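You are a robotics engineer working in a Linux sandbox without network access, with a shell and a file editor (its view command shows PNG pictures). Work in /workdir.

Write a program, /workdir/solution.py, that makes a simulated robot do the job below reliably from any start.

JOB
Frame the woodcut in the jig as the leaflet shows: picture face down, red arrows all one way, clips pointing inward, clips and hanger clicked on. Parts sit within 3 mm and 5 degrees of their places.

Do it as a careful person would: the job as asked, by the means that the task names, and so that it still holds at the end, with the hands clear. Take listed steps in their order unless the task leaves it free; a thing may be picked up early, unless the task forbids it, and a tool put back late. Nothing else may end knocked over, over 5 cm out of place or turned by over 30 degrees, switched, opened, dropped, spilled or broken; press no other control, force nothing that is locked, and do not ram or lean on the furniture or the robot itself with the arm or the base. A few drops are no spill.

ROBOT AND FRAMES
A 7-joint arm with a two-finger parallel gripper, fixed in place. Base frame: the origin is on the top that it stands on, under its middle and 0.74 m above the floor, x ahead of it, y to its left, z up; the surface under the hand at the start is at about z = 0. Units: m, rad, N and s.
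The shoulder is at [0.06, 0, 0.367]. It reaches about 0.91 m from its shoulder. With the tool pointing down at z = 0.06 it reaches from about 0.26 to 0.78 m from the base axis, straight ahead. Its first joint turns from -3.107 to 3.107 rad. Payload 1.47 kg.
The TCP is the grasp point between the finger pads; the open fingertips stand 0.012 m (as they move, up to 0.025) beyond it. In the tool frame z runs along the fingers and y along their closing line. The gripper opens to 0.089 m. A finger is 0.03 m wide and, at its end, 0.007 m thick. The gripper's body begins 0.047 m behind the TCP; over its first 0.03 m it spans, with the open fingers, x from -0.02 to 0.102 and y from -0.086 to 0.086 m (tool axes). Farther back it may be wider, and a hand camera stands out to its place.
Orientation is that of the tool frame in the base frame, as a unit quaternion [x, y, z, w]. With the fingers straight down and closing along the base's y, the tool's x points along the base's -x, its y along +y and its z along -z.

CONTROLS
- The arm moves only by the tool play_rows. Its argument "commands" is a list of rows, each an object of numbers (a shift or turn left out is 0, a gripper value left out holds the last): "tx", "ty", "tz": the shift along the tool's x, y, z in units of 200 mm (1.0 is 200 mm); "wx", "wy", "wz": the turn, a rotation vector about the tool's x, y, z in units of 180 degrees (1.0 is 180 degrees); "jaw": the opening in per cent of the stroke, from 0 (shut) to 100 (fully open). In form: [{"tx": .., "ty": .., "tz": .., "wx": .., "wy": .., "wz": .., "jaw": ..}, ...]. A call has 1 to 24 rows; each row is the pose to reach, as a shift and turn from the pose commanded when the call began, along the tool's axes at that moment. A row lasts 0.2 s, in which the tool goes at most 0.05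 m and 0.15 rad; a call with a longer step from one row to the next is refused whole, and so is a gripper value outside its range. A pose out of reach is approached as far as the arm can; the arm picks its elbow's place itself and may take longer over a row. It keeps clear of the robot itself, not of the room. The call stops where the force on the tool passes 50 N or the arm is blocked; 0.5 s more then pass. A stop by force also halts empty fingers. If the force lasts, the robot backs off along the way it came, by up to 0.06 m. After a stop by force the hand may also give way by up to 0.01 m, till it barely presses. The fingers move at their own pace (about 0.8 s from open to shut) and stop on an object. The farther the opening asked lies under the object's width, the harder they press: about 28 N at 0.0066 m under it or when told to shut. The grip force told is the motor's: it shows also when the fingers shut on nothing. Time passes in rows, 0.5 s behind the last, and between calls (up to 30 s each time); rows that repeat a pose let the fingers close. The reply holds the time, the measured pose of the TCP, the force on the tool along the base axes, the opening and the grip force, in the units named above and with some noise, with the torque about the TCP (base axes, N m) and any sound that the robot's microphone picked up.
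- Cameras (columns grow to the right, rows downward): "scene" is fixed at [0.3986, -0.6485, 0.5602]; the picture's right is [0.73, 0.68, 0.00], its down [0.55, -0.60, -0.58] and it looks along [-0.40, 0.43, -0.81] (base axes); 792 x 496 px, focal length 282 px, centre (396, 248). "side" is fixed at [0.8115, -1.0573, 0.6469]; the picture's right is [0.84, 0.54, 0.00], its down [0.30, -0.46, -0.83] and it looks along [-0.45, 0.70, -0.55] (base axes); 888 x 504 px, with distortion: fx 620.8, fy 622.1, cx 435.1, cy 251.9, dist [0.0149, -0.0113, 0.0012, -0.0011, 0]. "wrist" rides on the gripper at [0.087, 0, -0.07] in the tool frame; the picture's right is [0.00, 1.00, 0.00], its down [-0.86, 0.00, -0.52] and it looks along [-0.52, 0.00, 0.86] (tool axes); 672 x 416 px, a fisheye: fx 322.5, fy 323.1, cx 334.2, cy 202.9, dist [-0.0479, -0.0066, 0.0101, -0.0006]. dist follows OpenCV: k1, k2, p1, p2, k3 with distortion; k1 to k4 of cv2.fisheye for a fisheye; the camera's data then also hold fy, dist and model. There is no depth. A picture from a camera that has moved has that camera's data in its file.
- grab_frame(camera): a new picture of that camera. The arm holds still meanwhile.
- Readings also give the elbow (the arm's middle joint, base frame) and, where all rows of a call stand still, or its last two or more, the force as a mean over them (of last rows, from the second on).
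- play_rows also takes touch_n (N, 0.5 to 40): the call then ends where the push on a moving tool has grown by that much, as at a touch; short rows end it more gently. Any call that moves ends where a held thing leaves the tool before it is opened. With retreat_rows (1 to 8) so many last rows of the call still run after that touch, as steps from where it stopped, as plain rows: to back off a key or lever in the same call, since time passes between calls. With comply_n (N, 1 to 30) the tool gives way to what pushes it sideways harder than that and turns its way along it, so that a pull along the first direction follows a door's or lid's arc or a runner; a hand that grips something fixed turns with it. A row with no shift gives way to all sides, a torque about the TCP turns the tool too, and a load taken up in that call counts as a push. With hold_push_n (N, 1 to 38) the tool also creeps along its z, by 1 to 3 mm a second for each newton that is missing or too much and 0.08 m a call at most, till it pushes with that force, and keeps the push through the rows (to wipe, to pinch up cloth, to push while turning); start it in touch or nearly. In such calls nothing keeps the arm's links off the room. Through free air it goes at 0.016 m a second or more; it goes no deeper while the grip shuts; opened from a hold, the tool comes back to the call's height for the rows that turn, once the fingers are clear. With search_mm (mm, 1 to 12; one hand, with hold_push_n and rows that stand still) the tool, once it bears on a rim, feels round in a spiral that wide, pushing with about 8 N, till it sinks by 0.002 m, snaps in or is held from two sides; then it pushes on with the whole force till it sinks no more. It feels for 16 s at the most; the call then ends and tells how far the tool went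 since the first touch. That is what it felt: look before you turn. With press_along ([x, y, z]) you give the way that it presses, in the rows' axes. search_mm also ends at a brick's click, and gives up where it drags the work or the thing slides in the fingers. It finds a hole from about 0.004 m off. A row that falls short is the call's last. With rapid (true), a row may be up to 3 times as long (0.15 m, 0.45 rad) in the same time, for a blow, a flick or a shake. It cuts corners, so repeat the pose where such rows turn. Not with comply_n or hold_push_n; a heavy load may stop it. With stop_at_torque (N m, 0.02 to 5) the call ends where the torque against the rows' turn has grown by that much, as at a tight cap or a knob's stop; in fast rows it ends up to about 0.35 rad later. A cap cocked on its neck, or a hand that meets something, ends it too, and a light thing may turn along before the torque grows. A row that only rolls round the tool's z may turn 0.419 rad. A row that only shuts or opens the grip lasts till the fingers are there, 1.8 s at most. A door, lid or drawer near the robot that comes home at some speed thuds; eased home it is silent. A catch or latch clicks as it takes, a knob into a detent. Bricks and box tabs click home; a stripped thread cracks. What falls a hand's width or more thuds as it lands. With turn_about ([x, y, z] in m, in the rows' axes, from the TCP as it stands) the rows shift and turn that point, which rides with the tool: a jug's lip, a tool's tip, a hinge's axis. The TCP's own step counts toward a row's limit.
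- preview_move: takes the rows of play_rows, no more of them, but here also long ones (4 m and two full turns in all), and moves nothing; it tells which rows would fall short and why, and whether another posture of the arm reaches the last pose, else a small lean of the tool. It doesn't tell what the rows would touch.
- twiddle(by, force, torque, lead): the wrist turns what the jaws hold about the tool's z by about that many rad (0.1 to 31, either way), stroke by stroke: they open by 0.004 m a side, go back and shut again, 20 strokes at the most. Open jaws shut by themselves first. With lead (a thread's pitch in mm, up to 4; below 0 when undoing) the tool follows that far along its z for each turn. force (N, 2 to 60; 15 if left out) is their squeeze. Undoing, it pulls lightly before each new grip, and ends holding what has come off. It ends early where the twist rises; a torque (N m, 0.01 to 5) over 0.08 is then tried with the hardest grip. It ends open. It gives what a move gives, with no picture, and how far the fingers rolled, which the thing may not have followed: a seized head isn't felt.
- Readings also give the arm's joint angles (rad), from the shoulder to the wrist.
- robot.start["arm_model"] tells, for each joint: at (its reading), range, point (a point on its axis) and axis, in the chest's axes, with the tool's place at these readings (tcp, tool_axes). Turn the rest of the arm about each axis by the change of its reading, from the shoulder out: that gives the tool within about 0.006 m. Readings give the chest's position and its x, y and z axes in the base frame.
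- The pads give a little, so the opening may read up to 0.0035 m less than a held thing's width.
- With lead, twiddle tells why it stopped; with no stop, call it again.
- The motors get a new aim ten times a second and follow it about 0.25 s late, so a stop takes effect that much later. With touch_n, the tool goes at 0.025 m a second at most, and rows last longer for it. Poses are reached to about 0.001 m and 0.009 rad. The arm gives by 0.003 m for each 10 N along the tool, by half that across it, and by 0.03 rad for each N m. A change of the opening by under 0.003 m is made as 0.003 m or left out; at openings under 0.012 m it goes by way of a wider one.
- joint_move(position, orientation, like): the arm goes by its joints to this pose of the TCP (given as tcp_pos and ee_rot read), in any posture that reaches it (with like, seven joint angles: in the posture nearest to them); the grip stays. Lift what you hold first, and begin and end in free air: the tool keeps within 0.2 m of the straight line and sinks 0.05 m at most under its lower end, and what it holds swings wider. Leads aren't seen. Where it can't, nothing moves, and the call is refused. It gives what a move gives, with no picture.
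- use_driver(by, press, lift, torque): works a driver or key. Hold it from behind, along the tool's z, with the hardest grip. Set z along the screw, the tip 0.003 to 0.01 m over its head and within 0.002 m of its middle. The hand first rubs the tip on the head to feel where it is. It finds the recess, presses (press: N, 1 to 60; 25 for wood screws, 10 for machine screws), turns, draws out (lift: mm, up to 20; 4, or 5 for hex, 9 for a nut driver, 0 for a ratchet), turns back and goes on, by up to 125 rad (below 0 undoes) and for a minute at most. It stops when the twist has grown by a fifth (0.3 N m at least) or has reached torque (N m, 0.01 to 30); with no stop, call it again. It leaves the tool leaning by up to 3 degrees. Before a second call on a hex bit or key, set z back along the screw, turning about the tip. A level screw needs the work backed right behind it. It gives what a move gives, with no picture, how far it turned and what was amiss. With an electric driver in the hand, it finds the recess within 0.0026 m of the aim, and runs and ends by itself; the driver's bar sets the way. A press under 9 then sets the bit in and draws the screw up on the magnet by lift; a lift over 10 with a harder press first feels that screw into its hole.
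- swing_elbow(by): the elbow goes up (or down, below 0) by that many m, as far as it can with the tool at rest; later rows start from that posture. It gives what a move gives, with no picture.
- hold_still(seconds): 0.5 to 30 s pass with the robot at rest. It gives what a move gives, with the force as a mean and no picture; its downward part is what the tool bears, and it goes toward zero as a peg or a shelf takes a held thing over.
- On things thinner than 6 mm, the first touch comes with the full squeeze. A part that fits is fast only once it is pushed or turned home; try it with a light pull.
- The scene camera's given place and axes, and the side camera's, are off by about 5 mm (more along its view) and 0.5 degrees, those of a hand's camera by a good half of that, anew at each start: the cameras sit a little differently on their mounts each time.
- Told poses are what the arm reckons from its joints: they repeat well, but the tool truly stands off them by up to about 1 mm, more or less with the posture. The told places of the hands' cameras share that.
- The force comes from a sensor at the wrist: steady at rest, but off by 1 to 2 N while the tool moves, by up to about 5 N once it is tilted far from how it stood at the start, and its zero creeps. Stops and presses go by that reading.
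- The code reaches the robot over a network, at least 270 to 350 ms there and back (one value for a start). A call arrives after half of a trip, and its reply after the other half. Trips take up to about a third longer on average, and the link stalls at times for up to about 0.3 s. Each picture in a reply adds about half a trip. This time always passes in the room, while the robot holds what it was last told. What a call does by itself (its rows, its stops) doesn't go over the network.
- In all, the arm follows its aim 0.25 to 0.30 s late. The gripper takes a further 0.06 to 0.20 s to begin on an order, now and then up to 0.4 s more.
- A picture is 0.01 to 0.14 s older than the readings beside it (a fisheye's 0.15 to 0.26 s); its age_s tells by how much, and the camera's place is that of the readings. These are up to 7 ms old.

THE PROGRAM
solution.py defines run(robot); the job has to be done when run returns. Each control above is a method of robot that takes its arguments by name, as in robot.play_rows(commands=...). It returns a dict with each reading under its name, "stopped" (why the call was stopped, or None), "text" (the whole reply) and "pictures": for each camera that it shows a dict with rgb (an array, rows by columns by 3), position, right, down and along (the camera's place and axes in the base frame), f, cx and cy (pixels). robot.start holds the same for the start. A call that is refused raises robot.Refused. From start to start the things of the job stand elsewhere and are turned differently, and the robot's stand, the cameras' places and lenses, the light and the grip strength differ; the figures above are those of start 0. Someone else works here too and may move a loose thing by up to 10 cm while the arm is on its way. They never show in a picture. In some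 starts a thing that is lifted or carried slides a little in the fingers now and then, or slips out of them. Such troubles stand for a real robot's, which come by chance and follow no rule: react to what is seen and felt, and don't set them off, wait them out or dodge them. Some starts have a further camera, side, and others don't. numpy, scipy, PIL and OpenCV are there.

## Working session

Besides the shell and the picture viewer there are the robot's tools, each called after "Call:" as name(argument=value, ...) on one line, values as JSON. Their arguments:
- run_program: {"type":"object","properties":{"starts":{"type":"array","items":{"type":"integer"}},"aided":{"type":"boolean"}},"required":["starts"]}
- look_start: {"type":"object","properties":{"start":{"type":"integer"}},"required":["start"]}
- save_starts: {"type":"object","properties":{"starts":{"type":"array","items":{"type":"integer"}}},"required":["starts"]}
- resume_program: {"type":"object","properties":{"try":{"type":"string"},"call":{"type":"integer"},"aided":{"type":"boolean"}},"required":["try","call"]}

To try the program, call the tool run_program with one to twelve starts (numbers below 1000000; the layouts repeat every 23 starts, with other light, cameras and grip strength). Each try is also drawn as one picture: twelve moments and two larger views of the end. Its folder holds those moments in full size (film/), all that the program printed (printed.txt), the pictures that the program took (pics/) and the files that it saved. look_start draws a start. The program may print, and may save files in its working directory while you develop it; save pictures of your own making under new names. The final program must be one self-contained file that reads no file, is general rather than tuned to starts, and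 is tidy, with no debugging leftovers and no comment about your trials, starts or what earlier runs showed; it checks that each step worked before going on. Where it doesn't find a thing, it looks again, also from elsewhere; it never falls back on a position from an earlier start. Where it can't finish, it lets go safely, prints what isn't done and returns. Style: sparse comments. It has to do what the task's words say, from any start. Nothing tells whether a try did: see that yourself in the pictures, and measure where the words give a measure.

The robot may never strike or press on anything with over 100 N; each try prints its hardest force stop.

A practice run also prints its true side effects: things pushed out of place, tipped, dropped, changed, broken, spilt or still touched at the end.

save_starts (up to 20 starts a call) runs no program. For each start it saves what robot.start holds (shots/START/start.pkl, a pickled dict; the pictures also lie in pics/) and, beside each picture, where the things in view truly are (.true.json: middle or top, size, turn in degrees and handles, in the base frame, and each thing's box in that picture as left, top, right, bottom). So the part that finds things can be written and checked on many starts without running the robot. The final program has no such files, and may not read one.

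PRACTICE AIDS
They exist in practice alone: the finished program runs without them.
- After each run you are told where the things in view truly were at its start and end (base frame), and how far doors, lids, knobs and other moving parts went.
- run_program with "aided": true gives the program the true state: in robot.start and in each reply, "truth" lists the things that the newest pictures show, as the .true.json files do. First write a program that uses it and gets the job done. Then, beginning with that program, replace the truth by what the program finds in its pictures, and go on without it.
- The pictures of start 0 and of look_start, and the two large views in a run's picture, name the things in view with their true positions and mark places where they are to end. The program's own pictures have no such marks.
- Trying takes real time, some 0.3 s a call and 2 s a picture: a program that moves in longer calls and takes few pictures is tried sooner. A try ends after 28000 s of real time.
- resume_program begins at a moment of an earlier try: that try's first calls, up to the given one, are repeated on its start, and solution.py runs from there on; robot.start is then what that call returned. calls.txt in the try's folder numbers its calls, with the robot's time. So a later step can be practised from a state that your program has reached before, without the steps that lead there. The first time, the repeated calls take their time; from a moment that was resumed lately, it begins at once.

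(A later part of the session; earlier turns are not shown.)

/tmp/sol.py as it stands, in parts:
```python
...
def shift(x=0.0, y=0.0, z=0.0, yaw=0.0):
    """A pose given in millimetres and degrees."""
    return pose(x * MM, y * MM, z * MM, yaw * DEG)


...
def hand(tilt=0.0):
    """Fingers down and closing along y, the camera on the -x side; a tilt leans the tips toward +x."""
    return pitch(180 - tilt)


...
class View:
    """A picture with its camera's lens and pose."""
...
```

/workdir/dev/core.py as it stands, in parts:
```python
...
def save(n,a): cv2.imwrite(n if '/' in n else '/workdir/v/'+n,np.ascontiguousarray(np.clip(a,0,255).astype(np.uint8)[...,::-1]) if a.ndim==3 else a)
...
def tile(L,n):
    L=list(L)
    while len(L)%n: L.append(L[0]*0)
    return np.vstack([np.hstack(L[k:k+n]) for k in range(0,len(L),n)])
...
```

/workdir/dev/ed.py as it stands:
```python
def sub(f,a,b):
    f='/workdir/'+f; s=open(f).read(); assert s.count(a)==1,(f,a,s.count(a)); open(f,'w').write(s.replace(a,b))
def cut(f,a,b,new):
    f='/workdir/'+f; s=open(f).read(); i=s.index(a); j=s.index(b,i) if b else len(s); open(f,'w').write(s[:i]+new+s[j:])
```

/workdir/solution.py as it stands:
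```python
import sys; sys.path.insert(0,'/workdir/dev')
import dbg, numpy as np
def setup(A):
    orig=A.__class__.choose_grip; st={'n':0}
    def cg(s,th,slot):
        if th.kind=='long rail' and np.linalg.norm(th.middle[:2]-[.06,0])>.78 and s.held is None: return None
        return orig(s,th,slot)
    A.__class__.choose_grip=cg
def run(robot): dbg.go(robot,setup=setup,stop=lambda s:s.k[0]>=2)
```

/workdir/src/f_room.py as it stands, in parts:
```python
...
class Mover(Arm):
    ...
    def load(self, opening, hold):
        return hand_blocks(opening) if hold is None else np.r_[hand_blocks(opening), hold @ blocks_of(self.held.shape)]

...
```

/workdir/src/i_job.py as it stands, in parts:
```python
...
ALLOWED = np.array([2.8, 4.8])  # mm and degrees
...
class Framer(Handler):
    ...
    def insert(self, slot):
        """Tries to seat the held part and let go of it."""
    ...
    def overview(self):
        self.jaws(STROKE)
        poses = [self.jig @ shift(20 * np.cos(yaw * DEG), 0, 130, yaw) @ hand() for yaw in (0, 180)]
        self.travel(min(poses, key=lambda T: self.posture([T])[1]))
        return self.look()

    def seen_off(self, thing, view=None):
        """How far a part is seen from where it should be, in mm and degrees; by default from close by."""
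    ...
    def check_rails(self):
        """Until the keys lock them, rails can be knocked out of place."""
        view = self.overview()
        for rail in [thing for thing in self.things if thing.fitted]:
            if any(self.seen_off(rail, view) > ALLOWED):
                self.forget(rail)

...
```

Call:
run_program(starts=[20,21,15], aided=true)

```text
start 20: the program ran to its end; ended at 532 s after 224 calls; force stops 0; side effects: none; picture: runs/032_start20/film.png
truly, at the start (base frame, m): long frame rail middle [0.719, -0.016, 0.015], turned -31.0 degrees; long frame rail middle [0.89, -0.12, 0.015], turned -102.0 degrees; short frame rail middle [0.548, 0.157, 0.015], turned -139.0 degrees; short frame rail middle [0.421, 0.206, 0.015], turned -119.0 degrees; dovetail key middle [0.38, -0.088, 0.009], turned 98.0 degrees; dovetail key middle [0.327, 0.12, 0.009], turned -160.0 degrees; dovetail key middle [0.602, -0.031, 0.009], turned 5.0 degrees; dovetail key middle [0.53, 0.217, 0.009], turned -92.0 degrees; acrylic pane middle [0.703, -0.222, 0.014], turned 136.0 degrees; window mount middle [0.641, -0.287, 0.013], turned 136.0 degrees; woodcut card middle [0.578, -0.351, 0.013], turned 136.0 degrees; backing board middle [0.269, 0.061, 0.017], turned 157.0 degrees; frame clip middle [0.372, 0.092, 0.006], turned 135.0 degrees; frame clip middle [0.294, -0.08, 0.006], turned -142.0 degrees; frame clip middle [0.648, 0.085, 0.006], turned 147.0 degrees; frame clip middle [0.362, 0.265, 0.006], turned 79.0 degrees
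truly, at the end (base frame, m): long frame rail middle [0.543, -0.064, 0.024], turned 135.0 degrees; long frame rail middle [0.49, -0.119, 0.024], turned -45.0 degrees; short frame rail middle [0.548, 0.157, 0.015], turned -139.0 degrees; short frame rail middle [0.421, 0.206, 0.015], turned -119.0 degrees; dovetail key middle [0.38, -0.088, 0.009], turned 98.0 degrees; dovetail key middle [0.327, 0.12, 0.009], turned -160.0 degrees; dovetail key middle [0.602, -0.031, 0.009], turned 5.0 degrees; dovetail key middle [0.53, 0.217, 0.009], turned -92.0 degrees; acrylic pane middle [0.703, -0.222, 0.014], turned 136.0 degrees; window mount middle [0.641, -0.287, 0.013], turned 136.0 degrees; woodcut card middle [0.578, -0.351, 0.013], turned 136.0 degrees; backing board middle [0.269, 0.061, 0.017], turned 157.0 degrees; frame clip middle [0.372, 0.092, 0.006], turned 135.0 degrees; frame clip middle [0.294, -0.08, 0.006], turned -142.0 degrees; frame clip middle [0.648, 0.085, 0.006], turned 147.0 degrees; frame clip middle [0.362, 0.265, 0.006], turned 79.0 degrees
end (2, 1) 224 531.0 279 cpu 91 MB 307

start 21: the program ran to its end; ended at 326 s after 144 calls; force stops 0; side effects: none; picture: runs/032_start21/film.png
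truly, at the start (base frame, m): long frame rail middle [0.497, -0.563, 0.015], turned 138.0 degrees; long frame rail middle [0.483, -0.71, 0.015], turned 174.0 degrees; short frame rail middle [0.397, -0.26, 0.015], turned 127.0 degrees; short frame rail middle [0.368, -0.057, 0.015], turned 53.0 degrees; dovetail key middle [0.29, -0.167, 0.009], turned 16.0 degrees; dovetail key middle [0.567, -0.281, 0.009], turned -63.0 degrees; dovetail key middle [0.36, -0.371, 0.009], turned 139.0 degrees; dovetail key middle [0.401, -0.412, 0.009], turned 142.0 degrees; acrylic pane middle [0.301, -0.709, 0.014], turned 91.0 degrees; window mount middle [0.211, -0.711, 0.013], turned 91.0 degrees; woodcut card middle [0.121, -0.712, 0.013], turned 91.0 degrees; backing board middle [0.146, -0.197, 0.017], turned 66.0 degrees; frame clip middle [0.165, -0.324, 0.006], turned -102.0 degrees; frame clip middle [0.588, -0.237, 0.006], turned -163.0 degrees; frame clip middle [0.259, -0.259, 0.006], turned -117.0 degrees; frame clip middle [0.143, -0.377, 0.006], turned -134.0 degrees
truly, at the end (base frame, m): long frame rail middle [0.288, -0.481, 0.024], turned 90.0 degrees; long frame rail middle [0.212, -0.481, 0.024], turned -90.0 degrees; short frame rail middle [0.397, -0.26, 0.015], turned 127.0 degrees; short frame rail middle [0.368, -0.057, 0.015], turned 53.0 degrees; dovetail key middle [0.29, -0.167, 0.009], turned 16.0 degrees; dovetail key middle [0.567, -0.281, 0.009], turned -63.0 degrees; dovetail key middle [0.36, -0.371, 0.009], turned 139.0 degrees; dovetail key middle [0.401, -0.412, 0.009], turned 142.0 degrees; acrylic pane middle [0.301, -0.709, 0.014], turned 91.0 degrees; window mount middle [0.211, -0.711, 0.013], turned 91.0 degrees; woodcut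 card middle [0.121, -0.712, 0.013], turned 91.0 degrees; backing board middle [0.146, -0.197, 0.017], turned 66.0 degrees; frame clip middle [0.165, -0.324, 0.006], turned -102.0 degrees; frame clip middle [0.588, -0.237, 0.006], turned -163.0 degrees; frame clip middle [0.259, -0.259, 0.006], turned -117.0 degrees; frame clip middle [0.143, -0.377, 0.006], turned -134.0 degrees
end (2, 1) 144 325.1 192 cpu 64 MB 318

start 15: the program ran to its end; ended at 319 s after 144 calls; force stops 0; side effects: none; picture: runs/032_start15/film.png
truly, at the start (base frame, m): long frame rail middle [0.616, 0.005, 0.015], turned -36.0 degrees; long frame rail middle [0.852, -0.146, 0.015], turned 101.0 degrees; short frame rail middle [0.745, 0.022, 0.015], turned -75.0 degrees; short frame rail middle [0.558, 0.177, 0.015], turned -144.0 degrees; dovetail key middle [0.427, 0.185, 0.009], turned -18.0 degrees; dovetail key middle [0.375, -0.171, 0.009], turned -55.0 degrees; dovetail key middle [0.2, 0.208, 0.009], turned -103.0 degrees; dovetail key middle [0.389, 0.291, 0.009], turned 56.0 degrees; acrylic pane middle [0.736, -0.235, 0.014], turned 130.0 degrees; window mount middle [0.667, -0.293, 0.013], turned 130.0 degrees; woodcut card middle [0.597, -0.35, 0.013], turned 130.0 degrees; backing board middle [0.309, 0.108, 0.017], turned 105.0 degrees; frame clip middle [0.424, -0.133, 0.006], turned -140.0 degrees; frame clip middle [0.488, 0.299, 0.006], turned -131.0 degrees; frame clip middle [0.358, 0.338, 0.006], turned -152.0 degrees; frame clip middle [0.437, -0.187, 0.006], turned 11.0 degrees
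truly, at the end (base frame, m): long frame rail middle [0.543, -0.065, 0.024], turned 135.0 degrees; long frame rail middle [0.49, -0.119, 0.024], turned -45.0 degrees; short frame rail middle [0.745, 0.022, 0.015], turned -75.0 degrees; short frame rail middle [0.558, 0.177, 0.015], turned -144.0 degrees; dovetail key middle [0.427, 0.185, 0.009], turned -18.0 degrees; dovetail key middle [0.375, -0.171, 0.009], turned -55.0 degrees; dovetail key middle [0.2, 0.208, 0.009], turned -103.0 degrees; dovetail key middle [0.389, 0.291, 0.009], turned 56.0 degrees; acrylic pane middle [0.736, -0.235, 0.014], turned 130.0 degrees; window mount middle [0.667, -0.293, 0.013], turned 130.0 degrees; woodcut card middle [0.597, -0.35, 0.013], turned 130.0 degrees; backing board middle [0.309, 0.108, 0.017], turned 105.0 degrees; frame clip middle [0.424, -0.133, 0.006], turned -140.0 degrees; frame clip middle [0.488, 0.299, 0.006], turned -131.0 degrees; frame clip middle [0.358, 0.338, 0.006], turned -152.0 degrees; frame clip middle [0.437, -0.187, 0.006], turned 11.0 degrees
end (2, 1) 144 318.3 194 cpu 67 MB 333
```

```bash
cd /workdir; python dev/sm.py 032 1500; grep -A12 DRAG runs/032_start20/log.txt | cut -c1-150 | head -50
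```

```text
== 032_start15
88 S1 long rail: h-6.8 DRAGd T(long rail could not be gripped where it lay) |96 e0.35@-228,-165,-9t0 aside |122
144 S2 short rail: stopped for practice@144,318s
== 032_start20
90 S1 long rail: h-7.0 DRAGd T(long rail could not be gripped where it lay) |99 e0.62@-269,-231,-9t0 h-7.4 DRAGd T(long rail could not be gripped where it lay) |124 e0.56@-256,-220,-9t0 h-7.4 DRAGd T(long rail could not be gripped where it lay) |149 e0.54@-207,-184,-9t0 aside |180 SLIP |193 e0.44@17,-146,-9t0
224 S2 short rail: stopped for practice@224,531s
== 032_start21
85 S1 long rail: h-7.5 DRAGd T(long rail could not be gripped where it lay) |93 e0.22@-174,-202,-9t0 aside |123
144 S2 short rail: stopped for practice@144,325s
[95 236s]   DRAG drag long rail [-65.4, 13.4]
[98 244s]   TROUBLE the long rail could not be gripped where it lay
[99 245s]  again 1 long rail 2
[113 273s]   EXAMINE long rail 0.62 [-269.0, -230.9, -9.0] tilt 0 off 49  true[-0.9, 0.6, 0.5, 0.3] tilt0/0
[120 296s]    height touch -7.4
[121 298s]   DRAG drag long rail [-62.9, 14.6]
[123 304s]   TROUBLE the long rail could not be gripped where it lay
[124 306s]  again 1 long rail 3
[138 333s]   EXAMINE long rail 0.56 [-256.1, -219.9, -9.0] tilt 0 off 48  true[-1.0, 0.5, 0.5, -0.7] tilt0/0
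[145 356s]    height touch -7.4
[146 357s]   DRAG drag long rail [-63.0, 10.1]
[148 364s]   TROUBLE the long rail could not be gripped where it lay
[149 365s]  again 1 long rail 4
[164 394s]   EXAMINE long rail 0.54 [-206.7, -184.2, -9.0] tilt 0 off 3  true[-1.2, -0.4, 0.5, 0.0] tilt0/0
[173 421s]   took long rail tilt 30 w 22 22.0 fits False short 0.2 part tilt 0
[176 429s]   carry FELL BACK
[180 437s]   set aside
[180 437s]  again 1 long rail 5
[184 442s]   sight long rail [0.76] moved [0.4, 0.2, 0.0, 0.0]  true[-0.2, 0.4, 0.5, -0.0] tilt0/0
[190 452s]   took long rail tilt 0 w 22 22.0 fits True short -0.2 part tilt 0
[191 454s]   TROUBLE the part has slipped out
[193 457s]  again 1 long rail 6
[204 483s]   EXAMINE long rail 0.44 [16.9, -145.8, -9.0] tilt 0 off 26  true[0.3, 0.8, 0.5, -0.1] tilt0/0
```

```bash
cd /workdir; cp dev/wrapper.txt solution.py
```

```text
(no output)
```

Call:
run_program(starts=[60,119,120,121,122,123], aided=true)

```text
start 60: the program ran to its end; ended at 1232 s after 639 calls; force stops 0; side effects: none; picture: runs/033_start60/film.png
truly, at the start (base frame, m): long frame rail middle [0.6, -0.112, 0.015], turned 134.0 degrees; long frame rail middle [0.744, -0.018, 0.015], turned 80.0 degrees; short frame rail middle [0.605, 0.133, 0.015], turned 25.0 degrees; short frame rail middle [0.38, 0.096, 0.015], turned 114.0 degrees; dovetail key middle [0.196, 0.11, 0.009], turned 132.0 degrees; dovetail key middle [0.503, 0.03, 0.009], turned -152.0 degrees; dovetail key middle [0.537, 0.21, 0.009], turned -121.0 degrees; dovetail key middle [0.384, -0.246, 0.009], turned 103.0 degrees; acrylic pane middle [0.702, -0.285, 0.014], turned 136.0 degrees; window mount middle [0.64, -0.35, 0.013], turned 136.0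 degrees; woodcut card middle [0.578, -0.415, 0.013], turned 136.0 degrees; backing board middle [0.244, -0.026, 0.017], turned 97.0 degrees; frame clip middle [0.401, 0.223, 0.006], turned 71.0 degrees; frame clip middle [0.612, 0.049, 0.006], turned 99.0 degrees; frame clip middle [0.382, -0.01, 0.006], turned 137.0 degrees; frame clip middle [0.54, 0.05, 0.006], turned -142.0 degrees
truly, at the end (base frame, m): long frame rail middle [0.544, -0.136, 0.024], turned 135.0 degrees; long frame rail middle [0.489, -0.19, 0.024], turned -45.0 degrees; short frame rail middle [0.575, -0.222, 0.024], turned 45.0 degrees; short frame rail middle [0.458, -0.104, 0.024], turned -134.0 degrees; dovetail key middle [0.603, -0.194, 0.028], turned 89.0 degrees; dovetail key middle [0.485, -0.076, 0.028], turned -3.0 degrees; dovetail key middle [0.43, -0.131, 0.028], turned -93.0 degrees; dovetail key middle [0.548, -0.249, 0.028], turned 1.0 degrees; acrylic pane middle [0.516, -0.162, 0.02], turned -45.0 degrees; window mount middle [0.516, -0.163, 0.023], turned -45.0 degrees; woodcut card middle [0.517, -0.163, 0.025], turned -45.0 degrees; backing board middle [0.516, -0.162, 0.031], turned 135.0 degrees; frame clip middle [0.461, -0.107, 0.037], turned -136.0 degrees; frame clip middle [0.541, -0.139, 0.037], turned 135.0 degrees; frame clip middle [0.572, -0.219, 0.037], turned 45.0 degrees; frame clip middle [0.492, -0.187, 0.037], turned -46.0 degrees
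end (16, 1) 639 1231.7 719 cpu 99 MB 302

start 119: the program ran to its end; ended at 1205 s after 613 calls; force stops 0; side effects: none; picture: runs/033_start119/film.png
truly, at the start (base frame, m): long frame rail middle [0.303, -0.478, 0.015], turned 97.0 degrees; long frame rail middle [0.444, -0.636, 0.015], turned -115.0 degrees; short frame rail middle [0.295, -0.307, 0.015], turned 168.0 degrees; short frame rail middle [0.28, -0.183, 0.015], turned 148.0 degrees; dovetail key middle [0.367, -0.592, 0.009], turned -94.0 degrees; dovetail key middle [0.373, -0.138, 0.009], turned -162.0 degrees; dovetail key middle [0.202, -0.195, 0.009], turned 158.0 degrees; dovetail key middle [0.095, -0.405, 0.009], turned -99.0 degrees; acrylic pane middle [0.254, -0.766, 0.014], turned 89.0 degrees; window mount middle [0.164, -0.765, 0.013], turned 89.0 degrees; woodcut card middle [0.074, -0.764, 0.013], turned 89.0 degrees; backing board middle [0.105, -0.183, 0.017], turned 83.0 degrees; frame clip middle [0.404, -0.414, 0.006], turned 67.0 degrees; frame clip middle [0.093, -0.53, 0.006], turned 115.0 degrees; frame clip middle [0.055, -0.385, 0.006], turned -102.0 degrees; frame clip middle [0.273, -0.053, 0.006], turned -14.0 degrees
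truly, at the end (base frame, m): long frame rail middle [0.238, -0.481, 0.024], turned 90.0 degrees; long frame rail middle [0.162, -0.48, 0.024], turned -90.0 degrees; short frame rail middle [0.2, -0.397, 0.024], turned 180.0 degrees; short frame rail middle [0.2, -0.563, 0.024], turned 0.0 degrees; dovetail key middle [0.161, -0.564, 0.028], turned 135.0 degrees; dovetail key middle [0.238, -0.396, 0.028], turned 135.0 degrees; dovetail key middle [0.239, -0.564, 0.028], turned 45.0 degrees; dovetail key middle [0.161, -0.397, 0.028], turned 48.0 degrees; acrylic pane middle [0.201, -0.481, 0.02], turned 90.0 degrees; window mount middle [0.199, -0.479, 0.023], turned 90.0 degrees; woodcut card middle [0.199, -0.479, 0.025], turned -90.0 degrees; backing board middle [0.199, -0.48, 0.031], turned 90.0 degrees; frame clip middle [0.2, -0.401, 0.037], turned 179.0 degrees; frame clip middle [0.234, -0.481, 0.037], turned 90.0 degrees; frame clip middle [0.166, -0.481, 0.037], turned -90.0 degrees; frame clip middle [0.2, -0.559, 0.037], turned 0.0 degrees
end (16, 1) 613 1204.5 682 cpu 86 MB 297

start 120: the program ran to its end; ended at 1595 s after 802 calls; force stops 0; side effects: none; picture: runs/033_start120/film.png
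truly, at the start (base frame, m): long frame rail middle [0.623, 0.008, 0.015], turned 8.0 degrees; long frame rail middle [0.822, -0.188, 0.015], turned 174.0 degrees; short frame rail middle [0.545, 0.183, 0.015], turned -143.0 degrees; short frame rail middle [0.442, -0.022, 0.015], turned -136.0 degrees; dovetail key middle [0.646, -0.162, 0.009], turned -176.0 degrees; dovetail key middle [0.416, 0.078, 0.009], turned 175.0 degrees; dovetail key middle [0.369, 0.128, 0.009], turned 47.0 degrees; dovetail key middle [0.178, 0.162, 0.009], turned -153.0 degrees; acrylic pane middle [0.731, -0.293, 0.014], turned 138.0 degrees; window mount middle [0.671, -0.36, 0.013], turned 138.0 degrees; woodcut card middle [0.611, -0.427, 0.013], turned 138.0 degrees; backing board middle [0.254, -0.028, 0.017], turned 162.0 degrees; frame clip middle [0.473, 0.115, 0.006], turned 137.0 degrees; frame clip middle [0.424, -0.261, 0.006], turned 138.0 degrees; frame clip middle [0.541, 0.068, 0.006], turned 30.0 degrees; frame clip middle [0.216, 0.202, 0.006], turned -11.0 degrees
truly, at the end (base frame, m): long frame rail middle [0.544, -0.136, 0.024], turned 135.0 degrees; long frame rail middle [0.489, -0.19, 0.024], turned -45.0 degrees; short frame rail middle [0.575, -0.222, 0.024], turned 45.0 degrees; short frame rail middle [0.458, -0.103, 0.024], turned -135.0 degrees; dovetail key middle [0.43, -0.131, 0.028], turned 89.0 degrees; dovetail key middle [0.484, -0.076, 0.028], turned 0.0 degrees; dovetail key middle [0.548, -0.25, 0.028], turned 0.0 degrees; dovetail key middle [0.603, -0.195, 0.028], turned 88.0 degrees; acrylic pane middle [0.517, -0.164, 0.02], turned 135.0 degrees; window mount middle [0.516, -0.163, 0.023], turned 135.0 degrees; woodcut card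 middle [0.516, -0.163, 0.025], turned -45.0 degrees; backing board middle [0.517, -0.164, 0.031], turned 135.0 degrees; frame clip middle [0.461, -0.106, 0.037], turned -136.0 degrees; frame clip middle [0.541, -0.139, 0.037], turned 135.0 degrees; frame clip middle [0.492, -0.187, 0.037], turned -45.0 degrees; frame clip middle [0.572, -0.219, 0.037], turned 45.0 degrees
end (16, 1) 802 1593.8 884 cpu 149 MB 298

start 121: the program ran to its end; ended at 1169 s after 616 calls; force stops 0; side effects: none; picture: runs/033_start121/film.png
truly, at the start (base frame, m): long frame rail middle [0.564, -0.127, 0.015], turned -140.0 degrees; long frame rail middle [0.564, -0.567, 0.015], turned -99.0 degrees; short frame rail middle [0.446, -0.307, 0.015], turned 122.0 degrees; short frame rail middle [0.411, -0.202, 0.015], turned 163.0 degrees; dovetail key middle [0.441, -0.506, 0.009], turned 3.0 degrees; dovetail key middle [0.205, -0.451, 0.009], turned 69.0 degrees; dovetail key middle [0.451, -0.057, 0.009], turned -167.0 degrees; dovetail key middle [0.207, -0.204, 0.009], turned -180.0 degrees; acrylic pane middle [0.353, -0.696, 0.014], turned 75.0 degrees; window mount middle [0.266, -0.672, 0.013], turned 75.0 degrees; woodcut card middle [0.18, -0.648, 0.013], turned 75.0 degrees; backing board middle [0.275, -0.138, 0.017], turned 85.0 degrees; frame clip middle [0.409, -0.086, 0.006], turned 106.0 degrees; frame clip middle [0.349, -0.064, 0.006], turned 35.0 degrees; frame clip middle [0.342, 0.018, 0.006], turned -42.0 degrees; frame clip middle [0.146, -0.281, 0.006], turned -59.0 degrees
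truly, at the end (base frame, m): long frame rail middle [0.338, -0.38, 0.024], turned 90.0 degrees; long frame rail middle [0.262, -0.38, 0.024], turned -90.0 degrees; short frame rail middle [0.301, -0.297, 0.024], turned -180.0 degrees; short frame rail middle [0.299, -0.463, 0.024], turned 0.0 degrees; dovetail key middle [0.261, -0.464, 0.028], turned 134.0 degrees; dovetail key middle [0.262, -0.296, 0.028], turned -138.0 degrees; dovetail key middle [0.338, -0.464, 0.028], turned -135.0 degrees; dovetail key middle [0.339, -0.296, 0.028], turned -47.0 degrees; acrylic pane middle [0.3, -0.381, 0.02], turned 90.0 degrees; window mount middle [0.3, -0.379, 0.023], turned 90.0 degrees; woodcut card middle [0.299, -0.379, 0.025], turned -90.0 degrees; backing board middle [0.3, -0.379, 0.031], turned 90.0 degrees; frame clip middle [0.301, -0.301, 0.037], turned 179.0 degrees; frame clip middle [0.334, -0.38, 0.037], turned 90.0 degrees; frame clip middle [0.299, -0.459, 0.037], turned 1.0 degrees; frame clip middle [0.266, -0.38, 0.037], turned -89.0 degrees
end (16, 1) 616 1168.5 686 cpu 97 MB 327

start 122: the program ran to its end; ended at 1356 s after 708 calls; force stops 0; side effects: none; picture: runs/033_start122/film.png
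truly, at the start (base frame, m): long frame rail middle [0.482, -0.262, 0.015], turned -115.0 degrees; long frame rail middle [0.486, -0.604, 0.015], turned 21.0 degrees; short frame rail middle [0.391, -0.359, 0.015], turned 97.0 degrees; short frame rail middle [0.294, -0.219, 0.015], turned 123.0 degrees; dovetail key middle [0.227, -0.035, 0.009], turned -90.0 degrees; dovetail key middle [0.203, -0.64, 0.009], turned -135.0 degrees; dovetail key middle [0.337, -0.469, 0.009], turned -15.0 degrees; dovetail key middle [0.293, -0.37, 0.009], turned -138.0 degrees; acrylic pane middle [0.242, -0.778, 0.014], turned 82.0 degrees; window mount middle [0.153, -0.765, 0.013], turned 82.0 degrees; woodcut card middle [0.064, -0.752, 0.013], turned 82.0 degrees; backing board middle [0.084, -0.238, 0.017], turned 116.0 degrees; frame clip middle [0.206, -0.174, 0.006], turned -26.0 degrees; frame clip middle [0.39, -0.502, 0.006], turned -82.0 degrees; frame clip middle [0.099, -0.367, 0.006], turned -47.0 degrees; frame clip middle [0.28, -0.078, 0.006], turned 123.0 degrees
truly, at the end (base frame, m): long frame rail middle [0.238, -0.48, 0.024], turned 90.0 degrees; long frame rail middle [0.162, -0.48, 0.024], turned -90.0 degrees; short frame rail middle [0.2, -0.397, 0.024], turned -180.0 degrees; short frame rail middle [0.199, -0.563, 0.024], turned 0.0 degrees; dovetail key middle [0.238, -0.564, 0.028], turned 44.0 degrees; dovetail key middle [0.161, -0.564, 0.028], turned 132.0 degrees; dovetail key middle [0.161, -0.396, 0.028], turned 45.0 degrees; dovetail key middle [0.239, -0.396, 0.028], turned -43.0 degrees; acrylic pane middle [0.199, -0.481, 0.02], turned 90.0 degrees; window mount middle [0.199, -0.479, 0.023], turned 90.0 degrees; woodcut card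 middle [0.199, -0.479, 0.025], turned -90.0 degrees; backing board middle [0.199, -0.479, 0.031], turned 90.0 degrees; frame clip middle [0.199, -0.559, 0.037], turned 0.0 degrees; frame clip middle [0.234, -0.48, 0.037], turned 90.0 degrees; frame clip middle [0.2, -0.401, 0.037], turned -180.0 degrees; frame clip middle [0.166, -0.48, 0.037], turned -91.0 degrees
end (16, 1) 708 1355.7 809 cpu 129 MB 317

start 123: the program ran to its end; ended at 1252 s after 644 calls; force stops 0; side effects: none; picture: runs/033_start123/film.png
truly, at the start (base frame, m): long frame rail middle [0.605, -0.033, 0.015], turned 128.0 degrees; long frame rail middle [0.676, -0.005, 0.015], turned 128.0 degrees; short frame rail middle [0.529, 0.197, 0.015], turned 143.0 degrees; short frame rail middle [0.421, 0.231, 0.015], turned -142.0 degrees; dovetail key middle [0.345, 0.12, 0.009], turned 134.0 degrees; dovetail key middle [0.606, 0.101, 0.009], turned 149.0 degrees; dovetail key middle [0.215, 0.177, 0.009], turned 11.0 degrees; dovetail key middle [0.302, 0.186, 0.009], turned -104.0 degrees; acrylic pane middle [0.823, -0.183, 0.014], turned 133.0 degrees; window mount middle [0.757, -0.245, 0.013], turned 133.0 degrees; woodcut card middle [0.692, -0.307, 0.013], turned 133.0 degrees; backing board middle [0.273, 0.032, 0.017], turned 135.0 degrees; frame clip middle [0.26, 0.237, 0.006], turned 155.0 degrees; frame clip middle [0.699, 0.061, 0.006], turned -26.0 degrees; frame clip middle [0.478, 0.071, 0.006], turned 162.0 degrees; frame clip middle [0.522, 0.062, 0.006], turned -44.0 degrees
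truly, at the end (base frame, m): long frame rail middle [0.489, -0.119, 0.024], turned -45.0 degrees; long frame rail middle [0.544, -0.065, 0.024], turned 135.0 degrees; short frame rail middle [0.457, -0.034, 0.024], turned -135.0 degrees; short frame rail middle [0.575, -0.151, 0.024], turned 45.0 degrees; dovetail key middle [0.603, -0.124, 0.028], turned -93.0 degrees; dovetail key middle [0.484, -0.006, 0.028], turned -180.0 degrees; dovetail key middle [0.548, -0.179, 0.028], turned -1.0 degrees; dovetail key middle [0.429, -0.061, 0.028], turned 90.0 degrees; acrylic pane middle [0.517, -0.092, 0.02], turned 135.0 degrees; window mount middle [0.516, -0.093, 0.023], turned 135.0 degrees; woodcut card middle [0.516, -0.093, 0.025], turned -45.0 degrees; backing board middle [0.517, -0.093, 0.031], turned 135.0 degrees; frame clip middle [0.572, -0.148, 0.037], turned 45.0 degrees; frame clip middle [0.541, -0.068, 0.037], turned 135.0 degrees; frame clip middle [0.46, -0.037, 0.037], turned -136.0 degrees; frame clip middle [0.492, -0.116, 0.037], turned -44.0 degrees
end (16, 1) 644 1251.4 722 cpu 102 MB 312
```

```bash
cd /workdir; python dev/sm.py 033 700
```

```text
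== 033_start119
56 S0 long rail: h2.9
217 S6 key: h11.4
280 S8 pane: wall 1.0 1.2 True
498 S15 clip: aside |513 h5.1
536 S16 hanger: h6.5 PRINT square@575,1147s DONE []@613,1204s
== 033_start120
150 S3 short rail: slid[-0.0,3.7,-0.0] inplaceshortrailFalse0.15[2.8,0.2,0.2]true[-0.9,-0.9,0.5,-0.0]tilt0/0 |173 e0.18@-98,5,11t91![3.9,-7.7,-0.8,-175.4]tilt0/91 aside |201 e0.35@-8,-174,2t90 aside |226 e0.36@7,-182,-9t0 inplaceshortrailFalse0.18[1.9,3.6,1.0]true[0.5,-0.9,0.5,-0.0]tilt0/0 |259 e0.19@-86,0,0t0
446 S9 mount: slid[2.8,-0.7,-1.0]
476 S10 card: |499 SLIP |517 e0.52@40,-148,-3t4 aside |543
601 S12 clip: h6.3
647 S14 clip: T(clip is not seen as it was) |653 e0.46 e*0.5@466,-40,-9t0
727 S16 hanger: h7.0 PRINT square@760,1532s DONE []@802,1594s
== 033_start121
274 S7 key: h11.5
475 S13 clip: h6.0
500 S14 clip: h6.6
523 S15 clip: h6.4
547 S16 hanger: DONE []@616,1168s
== 033_start122
66 S0 long rail: T(grip on long rail failed) |78 e0.42@274,-344,-9t0
167 S3 short rail: SLIP |180 e0.44@-7,-272,-9t0 SLIP |200 e0.45@-104,-184,-9t0
370 S8 pane: slid[1.0,1.2,-2.8]
430 S10 card: |453 SLIP |471 e0.47@136,-264,-9t0
508 S11 backing: slid[1.6,-1.1,-3.9]
566 S13 clip: h5.5
615 S15 clip: h6.6
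640 S16 hanger: h6.5 DONE []@708,1356s
== 033_start123
75 S0 long rail: T(grip on long rail failed) |87 e0.5@-83,-118,-9t0 h2.6
184 S4 key: h11.8
244 S6 key: h12.3
276 S7 key: h11.6
313 S8 pane: h7.8 h8.9
354 S9 mount: h7.1 h6.7
501 S13 clip: h6.6
571 S16 hanger: PRINT square@602,1188s DONE []@644,1251s
== 033_start60
130 S3 short rail: inplaceshortrailFalse0.27[3.5,3.4,-1.1]true[-0.6,0.0,0.5,0.0]tilt0/0 |152 e0.22@-86,0,0t0
307 S8 pane: h13.3 wall 0.7 2.1 True
472 S12 clip: h6.4
496 S13 clip: h6.7
522 S14 clip: h6.2
573 S16 hanger: DONE []@639,1232s
```

```bash
cd /workdir/dev; grep -h "inplace .* rail" ../runs/02[7-9]*/log.txt ../runs/03*/log.txt | awk '{print $4,$7}' | sort -k1,1 -k2,2n | awk '{k=$1; a[k,++n[k]]=$2} END{for(k in n){s=k" "n[k]":"; for(i=1;i<=12;i++) s=s" "a[k,i]; print s, "med",a[k,int(n[k]/2)]}}'; cat > n1.py <<'E'
import sys,glob; sys.path.insert(0,'/workdir/dev')
from core import *
L=[]
for f in sorted(glob.glob('/workdir/runs/02[7-9]*/not*.pkl')+glob.glob('/workdir/runs/03*/not*.pkl')):
    d=pickle.load(open(f,'rb'))
    if 'rail' not in d['kind']: continue
    v=View.__new__(View); v.__dict__.update(d['view']); v.rgb=v.rgb.astype(np.float32); print(f)
    L.append(cv2.resize(v.rgb[:300,100:570],None,fx=1,fy=1))
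save('a.png',tile(L[:9],3))
E
python n1.py; sed -n 5,9p ../runs/033_start122/log.txt | cut -c1-170; sed -n 4,8p ../runs/033_start123/log.txt | cut -c1-170
```

```text
short 77: 0.07 0.08 0.08 0.1 0.14 0.15 0.18 0.27 0.27 0.27 0.28 0.3 med 0.47
long 170: 0.29 0.31 0.33 0.36 0.38 0.38 0.38 0.39 0.39 0.4 0.4 0.4 med 0.52
/workdir/runs/028_start53/not171.pkl
/workdir/runs/028_start53/not671.pkl
/workdir/runs/028_start55/not788.pkl
/workdir/runs/028_start58/not629.pkl
/workdir/runs/029_start48/not174.pkl
/workdir/runs/033_start120/not173.pkl
/workdir/runs/033_start120/not259.pkl
/workdir/runs/033_start60/not152.pkl
[77 182s]   TROUBLE the grip on the long rail failed
[78 183s]  again 0 long rail 2
[89 203s]   EXAMINE long rail 0.42 [273.7, -343.7, -9.0] tilt 0 off 85  true[0.9, -0.3, 0.5, -0.1] tilt0/0
[95 225s]   took long rail tilt 0 w 22 21.9 fits True short 0.3 part tilt 0
[99 236s]   hold long rail [-0.3, 0.0, 0.2] o 21.9 true[0.1, -0.1, 0.3, 0.1] tilt0/0
[79 203s]   sight long rail [0.5] moved [1.5, -1.0, 0.0, -0.0]  true[-0.4, 0.5, 0.5, -0.1] tilt0/0
[86 215s]   TROUBLE the grip on the long rail failed
[87 216s]  again 0 long rail 2
[98 237s]   EXAMINE long rail 0.5 [-82.6, -118.4, -9.0] tilt 0 off 63  true[0.7, -0.5, 0.5, -0.4] tilt0/0
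[104 256s]   sight long rail [0.5] moved [0.6, -0.6, 0.0, -0.1]  true[0.8, 0.3, 0.5, -0.1] tilt0/0
```

View /workdir/v/a.png

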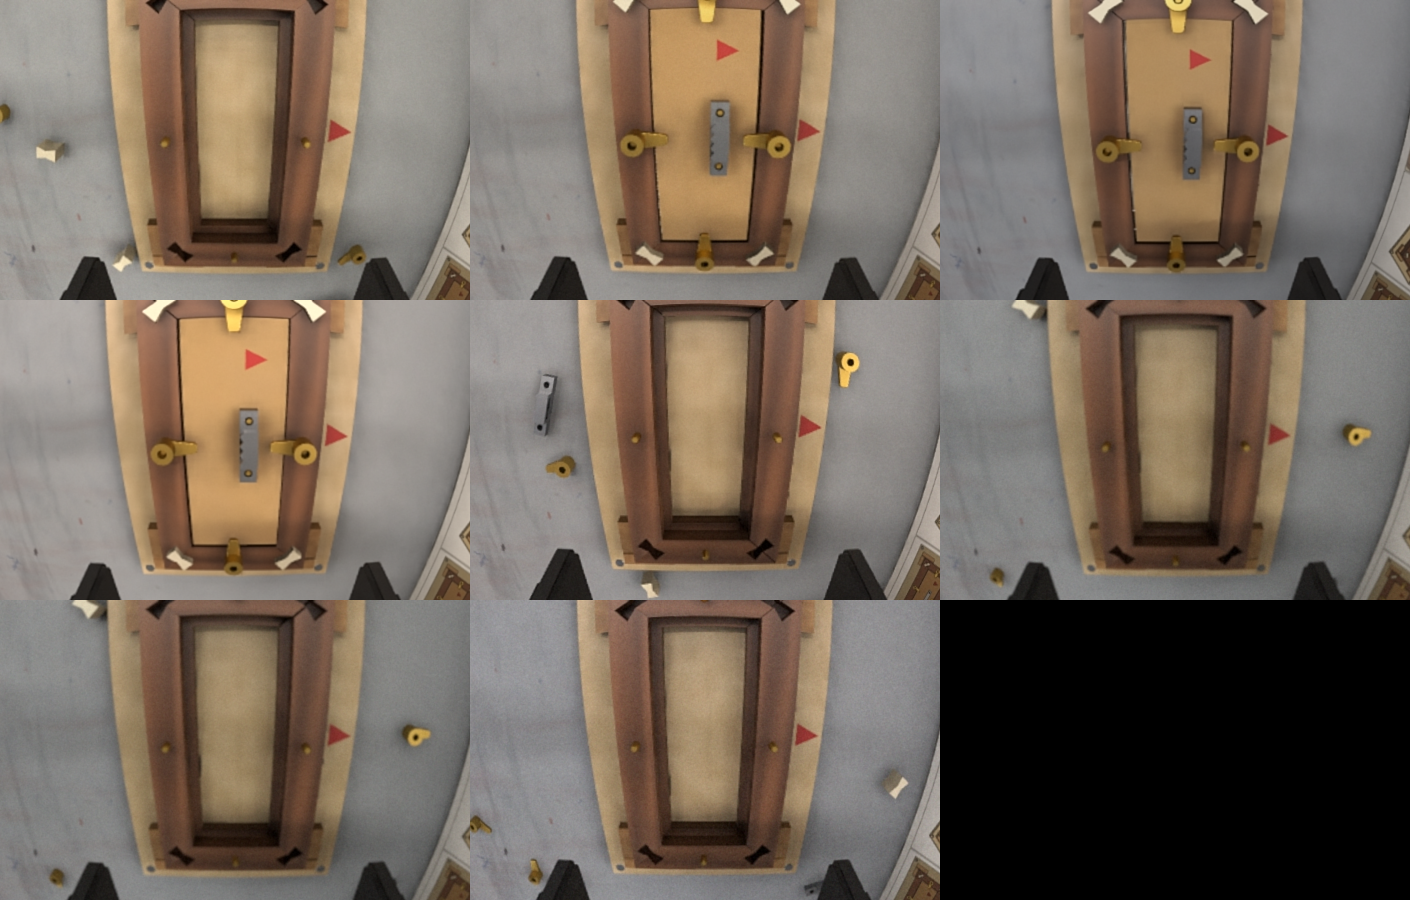

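```bash
cd /workdir/dev; cat > /tmp/p.py <<'E'
from ed import *
sub('src/i_job.py',"poses = [self.jig @ shift(20 * np.cos(yaw * DEG), 0, 130, yaw) @ hand() for yaw in (0, 180)]","poses = [self.jig @ shift(yaw=yaw) @ shift(-8, 0, 135) @ hand() for yaw in (0, 180)]")
sub('src/i_job.py',"            if any(self.seen_off(rail, view) > ALLOWED):","            if any(self.seen_off(rail, view) > ALLOWED) and any(self.seen_off(rail) > ALLOWED):")
E
PYTHONPATH=. python /tmp/p.py; cat /workdir/solution.py
```

```text
import sys; sys.path.insert(0,'/workdir/dev')
import dbg
def run(robot): dbg.go(robot)
```

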